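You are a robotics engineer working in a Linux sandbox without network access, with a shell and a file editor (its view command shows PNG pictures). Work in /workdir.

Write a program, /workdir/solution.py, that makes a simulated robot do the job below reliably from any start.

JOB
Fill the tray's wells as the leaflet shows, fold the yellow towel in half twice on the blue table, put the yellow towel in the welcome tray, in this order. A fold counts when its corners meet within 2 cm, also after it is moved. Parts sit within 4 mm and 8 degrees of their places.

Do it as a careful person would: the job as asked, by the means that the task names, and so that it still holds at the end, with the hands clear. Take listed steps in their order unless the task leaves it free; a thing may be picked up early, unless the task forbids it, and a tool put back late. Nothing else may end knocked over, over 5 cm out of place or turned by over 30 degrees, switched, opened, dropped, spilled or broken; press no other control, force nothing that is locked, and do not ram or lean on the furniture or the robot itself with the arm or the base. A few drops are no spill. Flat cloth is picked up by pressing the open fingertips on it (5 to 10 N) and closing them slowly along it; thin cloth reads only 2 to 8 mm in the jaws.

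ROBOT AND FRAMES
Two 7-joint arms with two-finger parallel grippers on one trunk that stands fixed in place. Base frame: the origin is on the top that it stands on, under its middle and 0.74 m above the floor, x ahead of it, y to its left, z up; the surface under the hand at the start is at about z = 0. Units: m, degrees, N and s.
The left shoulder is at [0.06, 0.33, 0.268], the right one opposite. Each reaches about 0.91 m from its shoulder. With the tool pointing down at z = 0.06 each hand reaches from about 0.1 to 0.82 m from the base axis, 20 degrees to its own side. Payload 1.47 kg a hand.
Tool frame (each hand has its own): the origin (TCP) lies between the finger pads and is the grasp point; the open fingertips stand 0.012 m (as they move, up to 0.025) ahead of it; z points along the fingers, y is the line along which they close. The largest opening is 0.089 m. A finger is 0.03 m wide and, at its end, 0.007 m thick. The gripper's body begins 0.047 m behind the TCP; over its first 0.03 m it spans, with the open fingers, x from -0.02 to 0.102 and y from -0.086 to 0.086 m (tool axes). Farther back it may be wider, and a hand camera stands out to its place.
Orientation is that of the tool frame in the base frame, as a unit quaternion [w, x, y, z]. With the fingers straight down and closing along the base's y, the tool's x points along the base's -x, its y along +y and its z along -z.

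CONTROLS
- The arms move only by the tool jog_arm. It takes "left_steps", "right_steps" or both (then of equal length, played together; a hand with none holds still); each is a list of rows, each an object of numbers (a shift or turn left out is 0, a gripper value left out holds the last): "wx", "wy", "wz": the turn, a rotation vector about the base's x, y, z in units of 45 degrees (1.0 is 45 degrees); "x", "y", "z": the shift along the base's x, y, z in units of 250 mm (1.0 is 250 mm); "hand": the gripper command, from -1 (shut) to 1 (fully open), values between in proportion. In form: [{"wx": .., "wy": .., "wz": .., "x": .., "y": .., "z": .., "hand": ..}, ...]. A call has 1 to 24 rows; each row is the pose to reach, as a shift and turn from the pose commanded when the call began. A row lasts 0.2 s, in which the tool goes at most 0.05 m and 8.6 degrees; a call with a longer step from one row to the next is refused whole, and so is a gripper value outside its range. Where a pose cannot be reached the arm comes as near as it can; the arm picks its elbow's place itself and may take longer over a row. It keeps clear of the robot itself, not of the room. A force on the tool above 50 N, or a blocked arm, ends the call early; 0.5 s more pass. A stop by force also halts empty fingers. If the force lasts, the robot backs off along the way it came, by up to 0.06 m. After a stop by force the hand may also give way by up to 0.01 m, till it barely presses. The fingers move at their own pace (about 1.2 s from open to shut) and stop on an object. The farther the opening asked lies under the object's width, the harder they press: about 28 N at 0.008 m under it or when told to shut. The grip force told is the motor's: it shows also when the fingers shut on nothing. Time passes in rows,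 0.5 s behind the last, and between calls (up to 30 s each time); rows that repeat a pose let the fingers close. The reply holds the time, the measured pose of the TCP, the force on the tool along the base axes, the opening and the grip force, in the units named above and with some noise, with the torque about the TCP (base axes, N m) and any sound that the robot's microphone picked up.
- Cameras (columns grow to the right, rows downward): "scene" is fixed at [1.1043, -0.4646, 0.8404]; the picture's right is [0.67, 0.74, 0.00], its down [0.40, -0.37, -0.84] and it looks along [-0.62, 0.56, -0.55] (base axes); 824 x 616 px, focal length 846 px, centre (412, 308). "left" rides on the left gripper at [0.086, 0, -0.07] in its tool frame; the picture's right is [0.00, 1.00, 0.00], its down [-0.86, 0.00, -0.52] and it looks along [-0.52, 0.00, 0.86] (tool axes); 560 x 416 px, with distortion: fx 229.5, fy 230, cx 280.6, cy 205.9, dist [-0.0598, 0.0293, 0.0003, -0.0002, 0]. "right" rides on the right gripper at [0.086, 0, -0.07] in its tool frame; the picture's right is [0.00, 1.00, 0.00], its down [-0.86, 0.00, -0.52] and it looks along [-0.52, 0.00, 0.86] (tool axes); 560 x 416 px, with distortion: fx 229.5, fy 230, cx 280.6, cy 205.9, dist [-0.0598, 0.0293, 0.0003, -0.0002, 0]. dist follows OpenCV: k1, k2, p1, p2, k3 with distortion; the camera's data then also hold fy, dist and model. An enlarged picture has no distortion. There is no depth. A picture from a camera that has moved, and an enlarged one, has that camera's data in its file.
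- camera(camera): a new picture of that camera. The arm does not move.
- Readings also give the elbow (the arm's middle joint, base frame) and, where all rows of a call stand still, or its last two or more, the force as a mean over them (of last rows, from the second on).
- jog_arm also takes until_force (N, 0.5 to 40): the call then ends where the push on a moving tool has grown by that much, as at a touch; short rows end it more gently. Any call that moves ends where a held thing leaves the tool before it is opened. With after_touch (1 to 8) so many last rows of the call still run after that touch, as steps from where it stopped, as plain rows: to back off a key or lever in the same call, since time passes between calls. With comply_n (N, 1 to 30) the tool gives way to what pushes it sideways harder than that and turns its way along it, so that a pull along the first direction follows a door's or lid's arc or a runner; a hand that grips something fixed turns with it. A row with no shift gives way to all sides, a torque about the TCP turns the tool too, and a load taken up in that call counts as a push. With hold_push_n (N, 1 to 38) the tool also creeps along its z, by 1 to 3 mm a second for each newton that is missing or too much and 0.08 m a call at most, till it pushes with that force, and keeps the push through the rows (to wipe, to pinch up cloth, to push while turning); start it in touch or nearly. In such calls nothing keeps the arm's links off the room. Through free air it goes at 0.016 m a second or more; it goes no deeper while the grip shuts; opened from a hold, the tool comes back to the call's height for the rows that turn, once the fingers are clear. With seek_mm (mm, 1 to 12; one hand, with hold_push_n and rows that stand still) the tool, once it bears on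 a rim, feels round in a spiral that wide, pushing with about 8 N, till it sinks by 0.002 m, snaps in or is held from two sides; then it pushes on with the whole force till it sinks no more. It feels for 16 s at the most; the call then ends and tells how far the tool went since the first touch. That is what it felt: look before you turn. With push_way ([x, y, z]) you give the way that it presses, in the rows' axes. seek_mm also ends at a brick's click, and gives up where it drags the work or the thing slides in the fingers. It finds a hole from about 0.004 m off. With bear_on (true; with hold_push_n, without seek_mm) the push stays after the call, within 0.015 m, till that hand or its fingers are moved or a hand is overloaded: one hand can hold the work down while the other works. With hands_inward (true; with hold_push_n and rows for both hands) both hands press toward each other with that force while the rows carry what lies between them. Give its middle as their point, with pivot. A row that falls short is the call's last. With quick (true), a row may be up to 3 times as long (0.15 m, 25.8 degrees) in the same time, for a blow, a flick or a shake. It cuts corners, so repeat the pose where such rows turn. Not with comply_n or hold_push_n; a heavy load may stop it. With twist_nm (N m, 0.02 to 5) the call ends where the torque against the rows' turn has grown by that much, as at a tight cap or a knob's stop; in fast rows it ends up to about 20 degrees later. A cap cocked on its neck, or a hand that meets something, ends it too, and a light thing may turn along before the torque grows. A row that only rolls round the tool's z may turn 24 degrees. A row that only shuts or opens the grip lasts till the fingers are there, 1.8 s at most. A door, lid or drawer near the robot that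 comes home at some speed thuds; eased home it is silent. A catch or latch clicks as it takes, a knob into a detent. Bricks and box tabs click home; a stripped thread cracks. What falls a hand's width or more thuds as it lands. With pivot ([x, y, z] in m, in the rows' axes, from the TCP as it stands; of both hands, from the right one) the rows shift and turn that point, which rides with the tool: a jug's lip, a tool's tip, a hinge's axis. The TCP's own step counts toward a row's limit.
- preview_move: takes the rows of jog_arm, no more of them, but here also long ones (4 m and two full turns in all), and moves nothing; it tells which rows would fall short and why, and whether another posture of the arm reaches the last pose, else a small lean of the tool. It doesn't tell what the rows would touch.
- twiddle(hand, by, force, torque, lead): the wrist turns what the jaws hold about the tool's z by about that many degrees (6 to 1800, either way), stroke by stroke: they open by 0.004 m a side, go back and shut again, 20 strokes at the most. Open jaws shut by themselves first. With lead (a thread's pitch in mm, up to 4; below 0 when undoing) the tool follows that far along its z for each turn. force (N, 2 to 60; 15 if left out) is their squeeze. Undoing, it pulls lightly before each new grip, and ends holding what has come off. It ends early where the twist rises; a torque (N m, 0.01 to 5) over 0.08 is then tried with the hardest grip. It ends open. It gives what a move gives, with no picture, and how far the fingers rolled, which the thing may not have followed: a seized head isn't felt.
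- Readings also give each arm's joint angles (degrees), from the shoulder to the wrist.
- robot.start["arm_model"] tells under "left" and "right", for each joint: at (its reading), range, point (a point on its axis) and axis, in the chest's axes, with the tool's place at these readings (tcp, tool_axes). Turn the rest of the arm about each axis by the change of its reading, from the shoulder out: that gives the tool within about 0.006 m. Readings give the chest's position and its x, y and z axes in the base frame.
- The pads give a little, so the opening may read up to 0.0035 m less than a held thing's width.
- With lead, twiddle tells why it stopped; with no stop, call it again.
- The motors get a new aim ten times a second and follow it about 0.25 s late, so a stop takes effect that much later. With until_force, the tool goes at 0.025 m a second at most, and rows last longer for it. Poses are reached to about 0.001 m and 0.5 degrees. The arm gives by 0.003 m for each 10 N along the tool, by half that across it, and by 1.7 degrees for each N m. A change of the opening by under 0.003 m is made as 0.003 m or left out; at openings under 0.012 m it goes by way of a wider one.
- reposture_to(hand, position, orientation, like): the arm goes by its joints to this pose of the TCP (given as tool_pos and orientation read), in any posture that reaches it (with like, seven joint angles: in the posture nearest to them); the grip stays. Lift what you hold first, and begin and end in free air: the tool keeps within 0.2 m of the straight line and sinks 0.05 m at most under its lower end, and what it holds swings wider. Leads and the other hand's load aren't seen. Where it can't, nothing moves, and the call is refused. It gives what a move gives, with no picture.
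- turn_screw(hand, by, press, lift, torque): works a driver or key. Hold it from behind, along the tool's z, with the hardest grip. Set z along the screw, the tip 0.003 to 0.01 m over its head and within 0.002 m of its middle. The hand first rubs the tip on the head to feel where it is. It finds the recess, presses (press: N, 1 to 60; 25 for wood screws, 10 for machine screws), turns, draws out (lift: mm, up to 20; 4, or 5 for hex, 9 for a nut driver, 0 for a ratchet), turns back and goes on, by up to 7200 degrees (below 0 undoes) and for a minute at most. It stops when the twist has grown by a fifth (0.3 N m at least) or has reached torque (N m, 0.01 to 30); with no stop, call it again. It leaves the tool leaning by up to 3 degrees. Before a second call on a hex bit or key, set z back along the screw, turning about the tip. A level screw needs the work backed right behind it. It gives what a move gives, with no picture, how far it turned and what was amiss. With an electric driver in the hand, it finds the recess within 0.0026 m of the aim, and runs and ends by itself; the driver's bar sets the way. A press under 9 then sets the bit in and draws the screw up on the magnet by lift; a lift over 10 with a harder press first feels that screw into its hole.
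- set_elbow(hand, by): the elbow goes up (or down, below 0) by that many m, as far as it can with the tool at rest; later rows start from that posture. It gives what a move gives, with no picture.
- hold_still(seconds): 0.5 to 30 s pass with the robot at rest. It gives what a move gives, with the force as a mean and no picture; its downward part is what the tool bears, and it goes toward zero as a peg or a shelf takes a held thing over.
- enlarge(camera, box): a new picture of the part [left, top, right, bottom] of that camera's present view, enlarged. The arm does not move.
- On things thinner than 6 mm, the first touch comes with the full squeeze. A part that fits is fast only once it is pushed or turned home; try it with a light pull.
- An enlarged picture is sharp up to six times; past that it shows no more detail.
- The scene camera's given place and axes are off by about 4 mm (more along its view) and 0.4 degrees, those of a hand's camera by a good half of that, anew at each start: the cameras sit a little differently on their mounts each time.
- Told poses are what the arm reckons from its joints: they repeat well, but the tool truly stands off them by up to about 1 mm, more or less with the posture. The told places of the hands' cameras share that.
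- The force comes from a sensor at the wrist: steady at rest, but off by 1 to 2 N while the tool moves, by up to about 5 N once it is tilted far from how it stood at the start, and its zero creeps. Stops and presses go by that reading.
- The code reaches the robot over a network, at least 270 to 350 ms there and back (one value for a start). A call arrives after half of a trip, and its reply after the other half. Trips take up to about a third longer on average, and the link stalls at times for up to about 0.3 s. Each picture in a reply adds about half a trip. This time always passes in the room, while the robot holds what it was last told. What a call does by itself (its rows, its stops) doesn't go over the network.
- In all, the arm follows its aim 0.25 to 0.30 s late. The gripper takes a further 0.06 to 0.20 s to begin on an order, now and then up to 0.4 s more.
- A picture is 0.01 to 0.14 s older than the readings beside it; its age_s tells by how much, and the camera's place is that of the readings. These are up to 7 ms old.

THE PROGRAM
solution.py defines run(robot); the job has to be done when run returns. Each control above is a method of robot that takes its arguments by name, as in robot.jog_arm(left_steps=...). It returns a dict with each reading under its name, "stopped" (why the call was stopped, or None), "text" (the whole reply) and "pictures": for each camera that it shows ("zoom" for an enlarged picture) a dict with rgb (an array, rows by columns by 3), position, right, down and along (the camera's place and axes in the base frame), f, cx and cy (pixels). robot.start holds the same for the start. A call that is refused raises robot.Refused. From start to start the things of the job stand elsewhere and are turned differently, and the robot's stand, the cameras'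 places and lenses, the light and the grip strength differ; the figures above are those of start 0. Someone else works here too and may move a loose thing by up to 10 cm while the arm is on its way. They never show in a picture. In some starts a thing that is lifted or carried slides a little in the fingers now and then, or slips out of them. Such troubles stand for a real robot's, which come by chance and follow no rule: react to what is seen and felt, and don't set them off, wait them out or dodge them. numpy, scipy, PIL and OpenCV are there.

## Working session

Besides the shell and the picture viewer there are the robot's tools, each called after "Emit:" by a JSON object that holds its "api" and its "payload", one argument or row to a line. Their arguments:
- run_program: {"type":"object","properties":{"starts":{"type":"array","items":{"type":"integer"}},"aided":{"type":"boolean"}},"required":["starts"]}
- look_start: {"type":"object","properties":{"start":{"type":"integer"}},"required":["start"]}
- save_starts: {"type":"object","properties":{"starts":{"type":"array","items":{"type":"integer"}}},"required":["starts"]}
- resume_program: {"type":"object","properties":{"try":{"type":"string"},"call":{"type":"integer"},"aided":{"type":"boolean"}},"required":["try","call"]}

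Start 0 reads:
t: 0.0
left_tool_pos: [0.3757, 0.5193, 0.3084]
left_orientation: [0.0, 0.0, 1.0, 0.0]
left_ft_force: [0.0, 0.0, 0.0]
left_torque: [0.0, 0.0, 0.0]
left_opening: 0.0889
left_grasp_force: 0.0
left_joint angles: [-35.8, -21.7, 4.0, 125.1, 1.5, 76.5, 147.6]
left_elbow: [0.0141, 0.2922, 0.5599]
right_tool_pos: [0.3864, 0.0606, 0.2831]
right_orientation: [0.0, -0.001, 1.0, 0.0]
right_ft_force: [0.0, 0.0, 0.0]
right_torque: [0.0, 0.0, 0.0]
right_opening: 0.0889
right_grasp_force: 0.1
right_joint angles: [45.7, 6.0, 4.7, 100.8, -0.5, 73.2, -129.6]
right_elbow: [0.1149, -0.268, 0.554]
chest position: [-0.0, 0.0001, 0.268]
chest axes: [[1.0, 0.0, 0.0], [0.0, 1.0, 0.0], [0.0, 0.0, 1.0]]
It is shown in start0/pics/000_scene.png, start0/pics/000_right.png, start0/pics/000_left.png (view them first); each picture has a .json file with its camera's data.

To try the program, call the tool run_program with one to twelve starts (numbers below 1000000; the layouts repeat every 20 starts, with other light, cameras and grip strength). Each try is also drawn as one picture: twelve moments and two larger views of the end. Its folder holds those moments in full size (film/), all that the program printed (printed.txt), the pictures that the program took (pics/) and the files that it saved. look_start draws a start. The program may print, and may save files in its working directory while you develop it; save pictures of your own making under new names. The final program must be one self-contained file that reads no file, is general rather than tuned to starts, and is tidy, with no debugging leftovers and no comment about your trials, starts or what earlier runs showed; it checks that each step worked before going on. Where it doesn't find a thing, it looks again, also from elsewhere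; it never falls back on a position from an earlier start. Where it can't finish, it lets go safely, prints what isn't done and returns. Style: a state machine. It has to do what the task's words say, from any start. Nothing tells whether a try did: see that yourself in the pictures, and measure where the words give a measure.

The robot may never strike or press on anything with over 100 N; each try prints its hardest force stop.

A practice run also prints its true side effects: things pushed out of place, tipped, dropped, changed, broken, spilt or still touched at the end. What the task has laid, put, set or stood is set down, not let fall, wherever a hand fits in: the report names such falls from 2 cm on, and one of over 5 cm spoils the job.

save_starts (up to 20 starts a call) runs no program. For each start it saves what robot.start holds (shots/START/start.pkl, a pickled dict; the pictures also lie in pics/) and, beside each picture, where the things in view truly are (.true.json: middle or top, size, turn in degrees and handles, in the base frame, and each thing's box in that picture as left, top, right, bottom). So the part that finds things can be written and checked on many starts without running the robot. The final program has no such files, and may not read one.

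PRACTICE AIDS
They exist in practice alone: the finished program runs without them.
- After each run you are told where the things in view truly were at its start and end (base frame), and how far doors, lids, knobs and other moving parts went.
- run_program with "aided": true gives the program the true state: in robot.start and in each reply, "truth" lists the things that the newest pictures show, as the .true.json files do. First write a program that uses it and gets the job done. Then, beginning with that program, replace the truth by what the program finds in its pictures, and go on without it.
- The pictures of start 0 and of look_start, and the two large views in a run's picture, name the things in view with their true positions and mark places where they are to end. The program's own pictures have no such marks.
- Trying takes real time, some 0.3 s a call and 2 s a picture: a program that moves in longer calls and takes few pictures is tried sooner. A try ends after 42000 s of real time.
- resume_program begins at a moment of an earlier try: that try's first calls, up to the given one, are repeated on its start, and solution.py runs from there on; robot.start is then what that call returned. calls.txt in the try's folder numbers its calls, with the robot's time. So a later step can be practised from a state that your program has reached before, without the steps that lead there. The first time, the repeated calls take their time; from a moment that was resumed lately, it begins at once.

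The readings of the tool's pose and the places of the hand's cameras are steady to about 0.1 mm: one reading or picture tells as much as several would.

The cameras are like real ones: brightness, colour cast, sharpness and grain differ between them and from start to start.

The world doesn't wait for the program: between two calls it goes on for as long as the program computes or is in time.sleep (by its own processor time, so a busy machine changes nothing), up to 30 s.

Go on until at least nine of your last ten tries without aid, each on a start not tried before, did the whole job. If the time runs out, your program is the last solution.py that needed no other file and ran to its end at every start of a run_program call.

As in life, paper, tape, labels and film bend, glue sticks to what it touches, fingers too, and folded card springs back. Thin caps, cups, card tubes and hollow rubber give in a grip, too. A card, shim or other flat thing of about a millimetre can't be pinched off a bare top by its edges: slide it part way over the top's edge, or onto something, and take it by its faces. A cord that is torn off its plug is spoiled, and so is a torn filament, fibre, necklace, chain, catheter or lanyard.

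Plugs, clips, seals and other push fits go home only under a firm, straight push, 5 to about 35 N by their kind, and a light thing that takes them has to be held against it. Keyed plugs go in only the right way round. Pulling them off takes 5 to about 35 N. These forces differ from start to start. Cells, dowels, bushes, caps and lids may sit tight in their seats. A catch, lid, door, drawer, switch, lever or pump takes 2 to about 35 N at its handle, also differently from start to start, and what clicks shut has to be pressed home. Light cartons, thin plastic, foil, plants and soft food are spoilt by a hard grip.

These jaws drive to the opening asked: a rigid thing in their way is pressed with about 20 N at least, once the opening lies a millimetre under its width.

```bash
cd /workdir; ls -laR . | head -50; for f in start0/pics/*.json; do echo $f; cat $f; echo; done; nproc; free -g; python3 -c "import sys, numpy, scipy, cv2, PIL; print(sys.version, numpy.__version__, scipy.__version__, cv2.__version__, PIL.__version__)"
```

```text
.:
total 16
drwxr-xr-x  4 agent agent 4096 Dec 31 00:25 .
drwxr-xr-x 22 root  root  4096 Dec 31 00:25 ..
drwxr-xr-x  2 agent agent 4096 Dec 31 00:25 pics
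drwxr-xr-x  3 agent agent 4096 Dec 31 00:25 start0

./pics:
total 8
drwxr-xr-x 2 agent agent 4096 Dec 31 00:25 .
drwxr-xr-x 4 agent agent 4096 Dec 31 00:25 ..

./start0:
total 12
drwxr-xr-x 3 agent agent 4096 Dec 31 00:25 .
drwxr-xr-x 4 agent agent 4096 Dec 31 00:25 ..
drwxr-xr-x 2 agent agent 4096 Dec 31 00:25 pics

./start0/pics:
total 1360
drwxr-xr-x 2 agent agent   4096 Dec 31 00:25 .
drwxr-xr-x 3 agent agent   4096 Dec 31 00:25 ..
-rw-r--r-- 1 agent agent    274 Jan  1  1970 000_left.json
-rw-r--r-- 1 agent agent 321567 Jan  1  1970 000_left.png
-rw-r--r-- 1 agent agent    270 Jan  1  1970 000_right.json
-rw-r--r-- 1 agent agent 268980 Jan  1  1970 000_right.png
-rw-r--r-- 1 agent agent    197 Jan  1  1970 000_scene.json
-rw-r--r-- 1 agent agent 776002 Jan  1  1970 000_scene.png
start0/pics/000_left.json
{"position": [0.2904, 0.5191, 0.3791], "right": [0.002, 1.0, -0.001], "down": [0.8554, -0.0012, 0.5178], "along": [0.5178, -0.0019, -0.8554], "f": 229.5, "cx": 280.6, "cy": 205.9, "fy": 230.0, "dist": [-0.0598, 0.0293, 0.0003, -0.0002, 0], "model": "radial", "age_s": 0.037}
start0/pics/000_right.json
{"position": [0.3008, 0.0606, 0.3533], "right": [-0.0, 1.0, -0.0001], "down": [0.8553, 0.0001, 0.5181], "along": [0.5181, -0.0, -0.8553], "f": 229.5, "cx": 280.6, "cy": 205.9, "fy": 230.0, "dist": [-0.0598, 0.0293, 0.0003, -0.0002, 0], "model": "radial", "age_s": 0.024}
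start0/pics/000_scene.json
{"position": [1.1043, -0.4646, 0.8404], "right": [0.6729, 0.7398, 0.0], "down": [0.4044, -0.3678, -0.8373], "along": [-0.6194, 0.5634, -0.5467], "f": 846.2, "cx": 412.0, "cy": 308.0, "age_s": 0.06}
2
               total        used        free      shared  buff/cache   available
Mem:               3           0           3           0           0           3
Swap:              0           0           0
3.13.15 (main, Aug  5 2026, 12:25:43) [GCC 15.3.0] 2.3.5 1.16.1 4.12.0 12.3.0
```

View /workdir/start0/pics/000_scene.png

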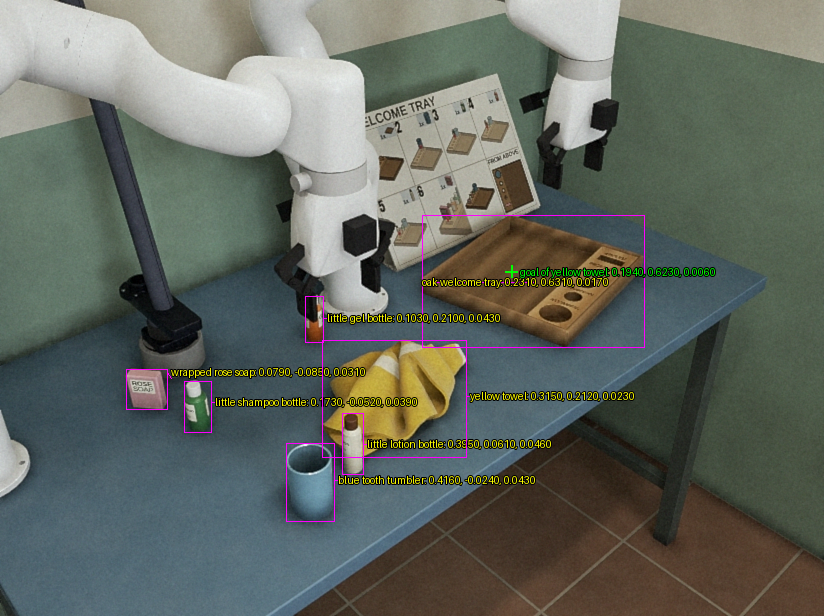

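View /workdir/start0/pics/000_right.png

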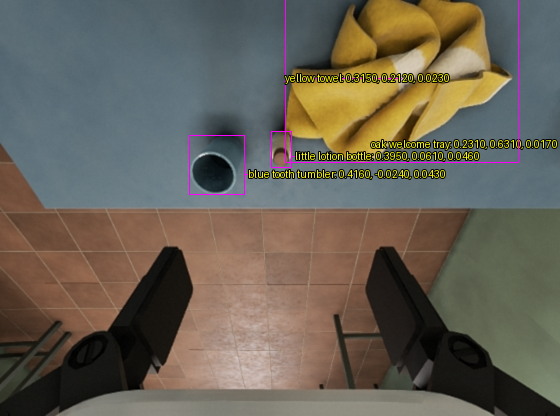

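View /workdir/start0/pics/000_left.png

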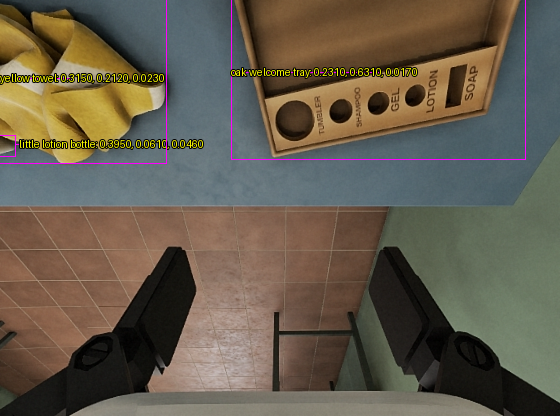

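Emit:
{"api": "save_starts", "payload": {
  "starts": [0,1,2,3,4,5,6,7,8,9,10,11,12,13,14,15,16,17,18,19]
}}

```text
shots/0: start.pkl, pics/000_scene.true.json, pics/000_right.true.json, pics/000_left.true.json
shots/1: start.pkl, pics/000_scene.true.json, pics/000_right.true.json, pics/000_left.true.json
shots/2: start.pkl, pics/000_scene.true.json, pics/000_right.true.json, pics/000_left.true.json
shots/3: start.pkl, pics/000_scene.true.json, pics/000_right.true.json, pics/000_left.true.json
shots/4: start.pkl, pics/000_scene.true.json, pics/000_right.true.json, pics/000_left.true.json
shots/5: start.pkl, pics/000_scene.true.json, pics/000_right.true.json, pics/000_left.true.json
shots/6: start.pkl, pics/000_scene.true.json, pics/000_right.true.json, pics/000_left.true.json
shots/7: start.pkl, pics/000_scene.true.json, pics/000_right.true.json, pics/000_left.true.json
shots/8: start.pkl, pics/000_scene.true.json, pics/000_right.true.json, pics/000_left.true.json
shots/9: start.pkl, pics/000_scene.true.json, pics/000_right.true.json, pics/000_left.true.json
shots/10: start.pkl, pics/000_scene.true.json, pics/000_right.true.json, pics/000_left.true.json
shots/11: start.pkl, pics/000_scene.true.json, pics/000_right.true.json, pics/000_left.true.json
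shots/12: start.pkl, pics/000_scene.true.json, pics/000_right.true.json, pics/000_left.true.json
shots/13: start.pkl, pics/000_scene.true.json, pics/000_right.true.json, pics/000_left.true.json
shots/14: start.pkl, pics/000_scene.true.json, pics/000_right.true.json, pics/000_left.true.json
shots/15: start.pkl, pics/000_scene.true.json, pics/000_right.true.json, pics/000_left.true.json
shots/16: start.pkl, pics/000_scene.true.json, pics/000_right.true.json, pics/000_left.true.json
shots/17: start.pkl, pics/000_scene.true.json, pics/000_right.true.json, pics/000_left.true.json
shots/18: start.pkl, pics/000_scene.true.json, pics/000_right.true.json, pics/000_left.true.json
shots/19: start.pkl, pics/000_scene.true.json, pics/000_right.true.json, pics/000_left.true.json
```

Emit:
{"api": "look_start", "payload": {
  "start": 1
}}

```text
t: 0.0
left_tool_pos: [0.3997, 0.5238, 0.3456]
left_orientation: [-0.002, 0.001, 1.0, 0.0]
left_ft_force: [0.0, 0.0, 0.0]
left_torque: [0.0, 0.0, 0.0]
left_opening: 0.0889
left_grasp_force: 0.1
left_joint angles: [-58.1, -18.6, 23.6, 114.7, 7.3, 82.6, 143.3]
left_elbow: [0.0531, 0.2779, 0.5611]
right_tool_pos: [0.3841, 0.0772, 0.3441]
right_orientation: [0.0, 0.0, 1.0, 0.0]
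right_ft_force: [0.0, 0.0, 0.0]
right_torque: [0.0, 0.0, 0.0]
right_opening: 0.0889
right_grasp_force: 0.0
right_joint angles: [47.9, 8.6, 4.0, 87.5, -0.6, 83.9, -128.1]
right_elbow: [0.1211, -0.2569, 0.5499]
chest position: [-0.0001, 0.0, 0.268]
chest axes: [[1.0, 0.0, 0.0], [0.0, 1.0, 0.0], [0.0, 0.0, 1.0]]
pictures: runs/002_start1/pics/000_scene.png, runs/002_start1/pics/000_right.png, runs/002_start1/pics/000_left.png
```

```bash
cd /workdir; cat shots/0/pics/000_scene.true.json; echo; cat shots/1/pics/000_scene.true.json; echo; ls shots/0/pics; python3 -c "
import pickle
d=pickle.load(open('shots/0/start.pkl','rb'))
for k,v in d.items():
    if k=='pictures':
        for c,p in v.items(): print(c,{a:(b.shape if hasattr(b,'shape') else b) for a,b in p.items()})
    else: print(k,v)
"; pip list 2>/dev/null
```

```text
{"time_s": 0.0, "things": [{"name": "oak welcome tray", "centre": [0.231, 0.631, 0.017], "size": [0.3, 0.32, 0.034], "yaw": -168.0, "tilt": 0, "foot_top_z": [0.0, 0.034], "box": [422, 215, 644, 347]}, {"name": "blue tooth tumbler", "centre": [0.416, -0.024, 0.043], "size": [0.058, 0.055, 0.085], "yaw": -115.0, "tilt": 0, "foot_top_z": [0.0, 0.085], "box": [286, 443, 334, 521]}, {"name": "little shampoo bottle", "centre": [0.173, -0.052, 0.039], "size": [0.031, 0.031, 0.078], "yaw": -3.0, "tilt": 0, "foot_top_z": [0.0, 0.078], "box": [184, 381, 211, 432]}, {"name": "little gel bottle", "centre": [0.103, 0.21, 0.043], "size": [0.028, 0.028, 0.085], "yaw": -34.0, "tilt": 0, "foot_top_z": [0.0, 0.085], "box": [305, 296, 323, 342]}, {"name": "little lotion bottle", "centre": [0.395, 0.061, 0.046], "size": [0.026, 0.026, 0.092], "yaw": -12.0, "tilt": 0, "foot_top_z": [0.0, 0.092], "box": [342, 413, 363, 474]}, {"name": "wrapped rose soap", "centre": [0.079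, -0.085, 0.031], "size": [0.049, 0.019, 0.062], "yaw": 41.0, "tilt": 0, "foot_top_z": [0.0, 0.062], "box": [126, 369, 167, 409]}, {"name": "yellow towel", "centre": [0.315, 0.212, 0.023], "corners": [[0.302, 0.351, 0.011], [0.303, 0.077, 0.008], [0.381, 0.068, 0.003], [0.339, 0.339, 0.015]], "top_z": 0.07, "own_corners": [[0.236, 0.146, 0.009], [0.335, 0.295, 0.003], [0.315, 0.238, 0.07], [0.381, 0.068, 0.003]], "lies_open": 0.25, "box": [322, 340, 466, 457]}, {"name": "blue table", "top": [0.17, 0.3, 0.0], "size": [1.34, 0.68], "yaw": 90.0}, {"name": "welcome tray", "top": [0.194, 0.623, 0.006], "size": [0.204, 0.3], "yaw": -168.0}]}
{"time_s": 0.0, "things": [{"name": "oak welcome tray", "centre": [0.244, 0.678, 0.017], "size": [0.3, 0.32, 0.034], "yaw": 78.0, "tilt": 0, "foot_top_z": [0.0, 0.034], "box": [387, 312, 697, 543]}, {"name": "blue tooth tumbler", "centre": [0.172, 0.04, 0.043], "size": [0.058, 0.055, 0.085], "yaw": -26.0, "tilt": 0, "foot_top_z": [0.0, 0.085], "box": [264, 209, 297, 260]}, {"name": "little shampoo bottle", "centre": [0.265, 0.028, 0.039], "size": [0.031, 0.031, 0.078], "yaw": 55.0, "tilt": 0, "foot_top_z": [0.0, 0.078], "box": [230, 232, 251, 273]}, {"name": "little gel bottle", "centre": [0.367, -0.09, 0.043], "size": [0.028, 0.028, 0.085], "yaw": -115.0, "tilt": 0, "foot_top_z": [0.0, 0.085], "box": [147, 229, 170, 273]}, {"name": "little lotion bottle", "centre": [0.479, 0.158, 0.046], "size": [0.026, 0.026, 0.092], "yaw": -24.0, "tilt": 0, "foot_top_z": [0.0, 0.092], "box": [170, 298, 195, 352]}, {"name": "wrapped rose soap", "centre": [0.322, 0.038, 0.031], "size": [0.049, 0.019, 0.062], "yaw": 79.0, "tilt": 0, "foot_top_z": [0.0, 0.062], "box": [206, 249, 231, 289]}, {"name": "yellow towel", "centre": [0.284, 0.238, 0.022], "corners":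 [[0.196, 0.189, 0.009], [0.343, 0.087, 0.003], [0.324, 0.361, 0.019], [0.289, 0.38, 0.013]], "top_z": 0.064, "own_corners": [[0.196, 0.189, 0.009], [0.313, 0.321, 0.003], [0.296, 0.258, 0.064], [0.343, 0.087, 0.003]], "lies_open": 0.25, "box": [228, 268, 366, 350]}, {"name": "blue table", "top": [0.17, 0.3, 0.0], "size": [1.34, 0.68], "yaw": 90.0}, {"name": "welcome tray", "top": [0.251, 0.715, 0.006], "size": [0.204, 0.3], "yaw": 78.0}]}
000_left.json
000_left.png
000_left.true.json
000_right.json
000_right.png
000_right.true.json
000_scene.json
000_scene.png
000_scene.true.json
stopped None
text t: 0.0
left_tool_pos: [0.3757, 0.5193, 0.3084]
left_orientation: [0.0, 0.0, 1.0, 0.0]
left_ft_force: [0.0, 0.0, 0.0]
left_torque: [0.0, 0.0, 0.0]
left_opening: 0.0889
left_grasp_force: 0.0
left_joint angles: [-35.8, -21.7, 4.0, 125.1, 1.5, 76.5, 147.6]
left_elbow: [0.0141, 0.2922, 0.5599]
right_tool_pos: [0.3864, 0.0606, 0.2831]
right_orientation: [0.0, -0.001, 1.0, 0.0]
right_ft_force: [0.0, 0.0, 0.0]
right_torque: [0.0, 0.0, 0.0]
right_opening: 0.0889
right_grasp_force: 0.1
right_joint angles: [45.7, 6.0, 4.7, 100.8, -0.5, 73.2, -129.6]
right_elbow: [0.1149, -0.268, 0.554]
chest position: [-0.0, 0.0001, 0.268]
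chest axes: [[1.0, 0.0, 0.0], [0.0, 1.0, 0.0], [0.0, 0.0, 1.0]]
t 0.0
left_tool_pos [0.3757, 0.5193, 0.3084]
left_orientation [0.0, 0.0, 1.0, 0.0]
left_ft_force [0.0, 0.0, 0.0]
left_torque [0.0, 0.0, 0.0]
left_opening 0.0889
left_grasp_force 0.0
left_joint angles [-35.8, -21.7, 4.0, 125.1, 1.5, 76.5, 147.6]
left_elbow [0.0141, 0.2922, 0.5599]
right_tool_pos [0.3864, 0.0606, 0.2831]
right_orientation [0.0, -0.001, 1.0, 0.0]
right_ft_force [0.0, 0.0, 0.0]
right_torque [0.0, 0.0, 0.0]
right_opening 0.0889
right_grasp_force 0.1
right_joint angles [45.7, 6.0, 4.7, 100.8, -0.5, 73.2, -129.6]
right_elbow [0.1149, -0.268, 0.554]
chest position [-0.0, 0.0001, 0.268]
chest axes [[1.0, 0.0, 0.0], [0.0, 1.0, 0.0], [0.0, 0.0, 1.0]]
scene {'position': (3,), 'right': (3,), 'down': (3,), 'along': (3,), 'f': 846.2, 'cx': 412.0, 'cy': 308.0, 'age_s': 0.06, 'rgb': (616, 824, 3)}
right {'position': (3,), 'right': (3,), 'down': (3,), 'along': (3,), 'f': 229.5, 'cx': 280.6, 'cy': 205.9, 'fy': 230.0, 'dist': (5,), 'model': 'radial', 'age_s': 0.024, 'rgb': (416, 560, 3)}
left {'position': (3,), 'right': (3,), 'down': (3,), 'along': (3,), 'f': 229.5, 'cx': 280.6, 'cy': 205.9, 'fy': 230.0, 'dist': (5,), 'model': 'radial', 'age_s': 0.037, 'rgb': (416, 560, 3)}
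arm_model {'left': {'at': [-35.77, -21.69, 4.01, 125.11, 1.52, 76.51, 147.59], 'range': [[-175.0, 175.0], [-116.0, 118.0], [-175.0, 175.0], [-3.0, 181.0], [-175.0, 175.0], [-95.0, 178.0], [-175.0, 175.0]], 'point': [[0.06, 0.33, 0.0], [0.06, 0.33, 0.0], [-0.0279, 0.2667, 0.2723], [0.0138, 0.2922, 0.2916], [0.3113, 0.4786, 0.2872], [0.3113, 0.4786, 0.2872], [0.3755, 0.5193, 0.1903]], 'axis': [[0.0, 0.0, -1.0], [-0.5845, 0.8114, 0.0], [0.2999, 0.2161, -0.9292], [-0.5304, 0.8474, 0.0258], [-0.8211, -0.5211, 0.2329], [-0.5358, 0.8443, 0.0], [-0.0003, -0.0002, 1.0]], 'slides': [False, False, False, False, False, False, False], 'tcp': [0.3756, 0.5193, 0.0405], 'tool_axes': [[-1.0, 0.0002, -0.0003], [0.0002, 1.0, 0.0002], [0.0003, 0.0002, -1.0]]}, 'right': {'at': [45.71, 5.96, 4.68, 100.77, -0.51, 73.23, -129.59], 'range': [[-175.0, 175.0], [-116.0, 118.0], [-175.0, 175.0], [-3.0, 181.0], [-175.0, 175.0], [-95.0, 178.0], [-175.0, 175.0]], 'point': [[0.06, -0.33, 0.0], [0.06, -0.33, 0.0], [0.0812, -0.3082, 0.2915], [0.1145, -0.268, 0.286], [0.3378, 0.0019, 0.2618], [0.3378, 0.0019, 0.2618], [0.3862, 0.0607, 0.1649]], 'axis': [[0.0, 0.0, 1.0], [-0.7158, 0.6983, 0.0], [0.0725, 0.0743, 0.9946], [-0.7701, 0.6379, 0.0085], [0.6091, 0.7392, -0.2874], [-0.7717, 0.636, -0.0001], [0.0008, 0.0008, -1.0]], 'slides': [False, False, False, False, False, False, False], 'tcp': [0.3864, 0.0608, 0.0151], 'tool_axes': [[-1.0, -0.0017, -0.0008], [-0.0017, 1.0, 0.0008], [0.0008, 0.0008, -1.0]]}}
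```

View /workdir/runs/002_start1/pics/000_scene.png

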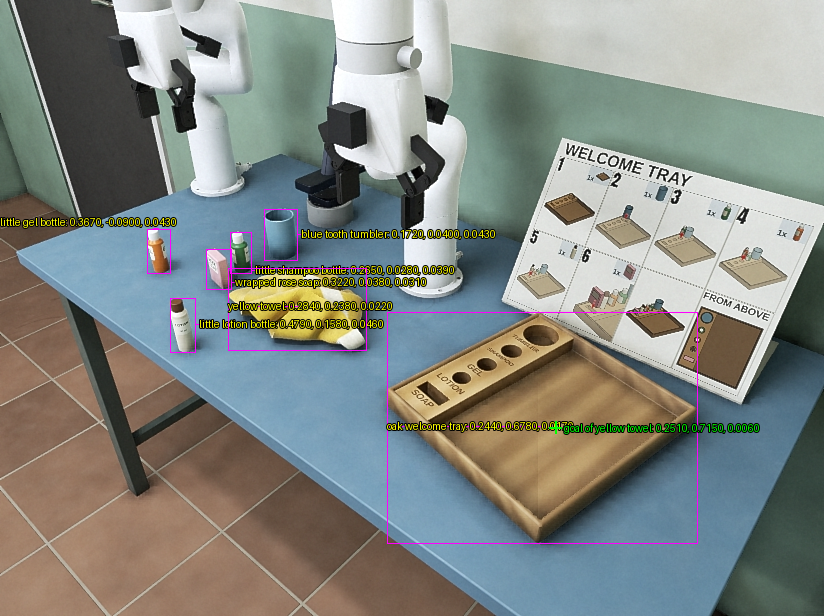

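```bash
cd /workdir; mkdir -p view; python3 -c "
import cv2, numpy as np
for g in range(4):
    ims=[]
    for s in range(g*6,min(20,g*6+6)):
        im=cv2.imread(f'shots/{s}/pics/000_scene.png'); im=cv2.resize(im,(660,493)); cv2.putText(im,str(s),(10,30),0,1,(0,0,255),2); ims.append(im)
    while len(ims)<6: ims.append(np.zeros_like(ims[0]))
    cv2.imwrite(f'view/m{g}.jpg',np.vstack([np.hstack(ims[:3]),np.hstack(ims[3:])]),[1,90])
"
python3 -c "
import json,pickle,numpy as np
for s in range(20):
    d=pickle.load(open(f'shots/{s}/start.pkl','rb'))
    T={}
    for c in ['scene','left','right']:
        for t in json.load(open(f'shots/{s}/pics/000_{c}.true.json'))['things']: T[t['name']]=t
    print(s,'cam',d['pictures']['scene']['position'],d['pictures']['scene']['f'],'L',d['left_tool_pos'],'R',d['right_tool_pos'])
    for n,t in T.items():
        if 'towel' in n: print('   ',n,t['centre'],t['own_corners'],t['lies_open'])
        else: print('   ',n,t.get('centre',t.get('top')),t['size'],t['yaw'])
" > view/all.txt; grep -E "cam|towel|table|oak" view/all.txt; cut -c5- view/all.txt | grep -v cam | sed 's/\[.*//' | sort | uniq -c
```

```text
0 cam [ 1.1043 -0.4646  0.8404] 846.2 L [0.3757, 0.5193, 0.3084] R [0.3864, 0.0606, 0.2831]
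    oak welcome tray [0.231, 0.631, 0.017] [0.3, 0.32, 0.034] -168.0
    yellow towel [0.315, 0.212, 0.023] [[0.236, 0.146, 0.009], [0.335, 0.295, 0.003], [0.315, 0.238, 0.07], [0.381, 0.068, 0.003]] 0.25
    blue table [0.17, 0.3, 0.0] [1.34, 0.68] 90.0
1 cam [0.8947 0.9883 0.6736] 659.0 L [0.3997, 0.5238, 0.3456] R [0.3841, 0.0772, 0.3441]
    oak welcome tray [0.244, 0.678, 0.017] [0.3, 0.32, 0.034] 78.0
    yellow towel [0.284, 0.238, 0.022] [[0.196, 0.189, 0.009], [0.313, 0.321, 0.003], [0.296, 0.258, 0.064], [0.343, 0.087, 0.003]] 0.25
    blue table [0.17, 0.3, 0.0] [1.34, 0.68] 90.0
2 cam [ 0.8178 -0.4514  0.9498] 578.9 L [0.4189, 0.4851, 0.2494] R [0.4592, 0.052, 0.256]
    oak welcome tray [0.279, 0.588, 0.017] [0.3, 0.32, 0.034] 89.0
    yellow towel [0.32, 0.12, 0.022] [[0.247, 0.049, 0.009], [0.325, 0.209, 0.003], [0.337, 0.138, 0.063], [0.415, -0.011, 0.003]] 0.26
    blue table [0.17, 0.2, 0.0] [1.34, 0.68] 90.0
3 cam [ 0.9542 -0.4192  1.3361] 846.2 L [0.3766, 0.4298, 0.3512] R [0.4622, 0.0206, 0.3155]
    oak welcome tray [0.278, 0.709, 0.017] [0.3, 0.32, 0.034] 125.0
    yellow towel [0.329, 0.279, 0.022] [[0.257, 0.205, 0.01], [0.336, 0.366, 0.003], [0.34, 0.299, 0.065], [0.427, 0.148, 0.003]] 0.25
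4 cam [0.9724 1.003  0.7648] 652.4 L [0.3043, 0.4173, 0.2759] R [0.3857, 0.0681, 0.3173]
    oak welcome tray [0.273, 0.624, 0.017] [0.3, 0.32, 0.034] -23.0
    yellow towel [0.277, 0.201, 0.022] [[0.193, 0.143, 0.009], [0.295, 0.287, 0.003], [0.298, 0.216, 0.062], [0.348, 0.055, 0.003]] 0.25
    blue table [0.17, 0.3, 0.0] [1.34, 0.68] 90.0
5 cam [0.8975 0.9892 0.8064] 637.2 L [0.3492, 0.5377, 0.3523] R [0.5159, 0.0132, 0.2536]
    oak welcome tray [0.248, 0.593, 0.017] [0.3, 0.32, 0.034] -104.0
    yellow towel [0.298, 0.215, 0.022] [[0.217, 0.152, 0.008], [0.317, 0.3, 0.003], [0.284, 0.246, 0.063], [0.374, 0.067, 0.003]] 0.25
    blue table [0.17, 0.3, 0.0] [1.34, 0.68] 90.0
6 cam [ 0.8054 -0.4047  1.2373] 817.3 L [0.4051, 0.4964, 0.3279] R [0.4625, 0.0164, 0.3445]
    oak welcome tray [0.242, 0.632, 0.017] [0.3, 0.32, 0.034] 163.0
    yellow towel [0.278, 0.205, 0.021] [[0.192, 0.151, 0.009], [0.3, 0.291, 0.003], [0.306, 0.214, 0.054], [0.347, 0.059, 0.003]] 0.26
7 cam [0.9031 1.0023 0.9231] 662.8 L [0.3597, 0.5324, 0.2736] R [0.39, 0.0329, 0.2982]
    oak welcome tray [0.259, 0.708, 0.017] [0.3, 0.32, 0.034] -23.0
    yellow towel [0.303, 0.252, 0.022] [[0.211, 0.206, 0.009], [0.332, 0.335, 0.003], [0.331, 0.266, 0.062], [0.358, 0.098, 0.003]] 0.26
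    blue table [0.17, 0.3, 0.0] [1.34, 0.68] 90.0
8 cam [0.8906 0.9229 1.2714] 846.2 L [0.3034, 0.4685, 0.2624] R [0.4626, 0.0149, 0.311]
    oak welcome tray [0.257, 0.594, 0.017] [0.3, 0.32, 0.034] 16.0
    yellow towel [0.29, 0.237, 0.023] [[0.208, 0.178, 0.009], [0.306, 0.323, 0.003], [0.298, 0.262, 0.066], [0.364, 0.094, 0.003]] 0.26
    blue table [0.17, 0.3, 0.0] [1.34, 0.68] 90.0
9 cam [0.8616 0.9161 0.7747] 659.2 L [0.4172, 0.4656, 0.3309] R [0.4583, 0.0667, 0.2777]
    oak welcome tray [0.269, 0.602, 0.017] [0.3, 0.32, 0.034] 64.0
    yellow towel [0.325, 0.119, 0.022] [[0.245, 0.054, 0.008], [0.335, 0.207, 0.003], [0.346, 0.136, 0.061], [0.407, -0.02, 0.003]] 0.26
    blue table [0.17, 0.2, 0.0] [1.34, 0.68] 90.0
10 cam [ 1.0971 -0.9118  1.3586] 846.2 L [0.3739, 0.5202, 0.3523] R [0.5085, 0.0433, 0.2638]
    oak welcome tray [0.308, 0.49, 0.017] [0.3, 0.32, 0.034] -172.0
    yellow towel [0.331, 0.113, 0.022] [[0.246, 0.057, 0.009], [0.351, 0.199, 0.003], [0.34, 0.132, 0.067], [0.403, -0.032, 0.003]] 0.26
    blue table [0.17, 0.2, 0.0] [1.34, 0.68] 90.0
11 cam [0.8276 1.0274 0.7437] 665.2 L [0.4094, 0.493, 0.3252] R [0.388, 0.0519, 0.3246]
    oak welcome tray [0.277, 0.674, 0.017] [0.3, 0.32, 0.034] 71.0
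    yellow towel [0.278, 0.285, 0.022] [[0.211, 0.203, 0.009], [0.272, 0.373, 0.003], [0.281, 0.31, 0.063], [0.389, 0.167, 0.003]] 0.26
12 cam [0.8841 0.7675 0.9967] 577.0 L [0.4192, 0.5088, 0.2633] R [0.5104, 0.011, 0.25]
    oak welcome tray [0.236, 0.597, 0.017] [0.3, 0.32, 0.034] -11.0
    yellow towel [0.293, 0.185, 0.022] [[0.187, 0.163, 0.009], [0.324, 0.272, 0.003], [0.275, 0.224, 0.064], [0.39, 0.053, 0.007]] 0.25
13 cam [0.8109 0.9833 0.8667] 608.2 L [0.4082, 0.4947, 0.2631] R [0.4623, 0.0186, 0.2752]
    oak welcome tray [0.267, 0.703, 0.017] [0.3, 0.32, 0.034] 8.0
    yellow towel [0.368, 0.191, 0.023] [[0.289, 0.127, 0.009], [0.384, 0.276, 0.003], [0.38, 0.21, 0.065], [0.447, 0.05, 0.003]] 0.25
14 cam [ 0.8133 -0.3401  0.7421] 736.0 L [0.4047, 0.4968, 0.303] R [0.3866, 0.063, 0.3311]
    oak welcome tray [0.29, 0.633, 0.017] [0.3, 0.32, 0.034] 66.0
    yellow towel [0.285, 0.247, 0.022] [[0.215, 0.169, 0.009], [0.28, 0.336, 0.003], [0.279, 0.276, 0.068], [0.397, 0.128, 0.003]] 0.26
    blue table [0.17, 0.3, 0.0] [1.34, 0.68] 90.0
15 cam [ 0.7767 -0.3284  0.7639] 711.6 L [0.366, 0.5261, 0.3202] R [0.3908, 0.0331, 0.3243]
    oak welcome tray [0.271, 0.617, 0.017] [0.3, 0.32, 0.034] -125.0
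    yellow towel [0.27, 0.221, 0.022] [[0.19, 0.161, 0.009], [0.289, 0.306, 0.003], [0.283, 0.238, 0.066], [0.344, 0.077, 0.003]] 0.25
    blue table [0.17, 0.3, 0.0] [1.34, 0.68] 90.0
16 cam [0.7179 0.9153 0.98  ] 613.1 L [0.384, 0.5057, 0.3526] R [0.4628, 0.007, 0.3439]
    oak welcome tray [0.245, 0.663, 0.017] [0.3, 0.32, 0.034] -13.0
    yellow towel [0.276, 0.247, 0.022] [[0.206, 0.172, 0.009], [0.276, 0.337, 0.003], [0.279, 0.273, 0.064], [0.379, 0.121, 0.003]] 0.26
17 cam [0.7265 0.7754 0.984 ] 659.3 L [0.3382, 0.4851, 0.3523] R [0.462, 0.0264, 0.2867]
    oak welcome tray [0.237, 0.612, 0.017] [0.3, 0.32, 0.034] 14.0
    yellow towel [0.298, 0.215, 0.022] [[0.217, 0.152, 0.008], [0.317, 0.299, 0.003], [0.284, 0.246, 0.063], [0.374, 0.067, 0.003]] 0.25
    blue table [0.17, 0.3, 0.0] [1.34, 0.68] 90.0
18 cam [0.5252 0.5209 1.1884] 622.1 L [0.3771, 0.4378, 0.3135] R [0.4596, 0.0558, 0.2508]
    oak welcome tray [0.266, 0.59, 0.017] [0.3, 0.32, 0.034] -77.0
    yellow towel [0.27, 0.196, 0.025] [[0.199, 0.173, 0.004], [0.293, 0.278, 0.003], [0.248, 0.229, 0.074], [0.352, 0.054, 0.003]] 0.22
19 cam [0.76   0.8485 0.9219] 632.6 L [0.3675, 0.3929, 0.3524] R [0.4626, 0.0071, 0.3454]
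    oak welcome tray [0.265, 0.619, 0.017] [0.3, 0.32, 0.034] -120.0
    yellow towel [0.269, 0.237, 0.022] [[0.184, 0.179, 0.009], [0.289, 0.323, 0.003], [0.279, 0.256, 0.067], [0.341, 0.091, 0.003]] 0.26
    blue table [0.17, 0.3, 0.0] [1.34, 0.68] 90.0
     10 am 
     13 blue table 
     20 blue tooth tumbler 
     20 little gel bottle 
     20 little lotion bottle 
     20 little shampoo bottle 
     10 m 
     20 oak welcome tray 
     20 welcome tray 
      1 welcome tray leaflet 
     20 wrapped rose soap 
     20 yellow towel 
```

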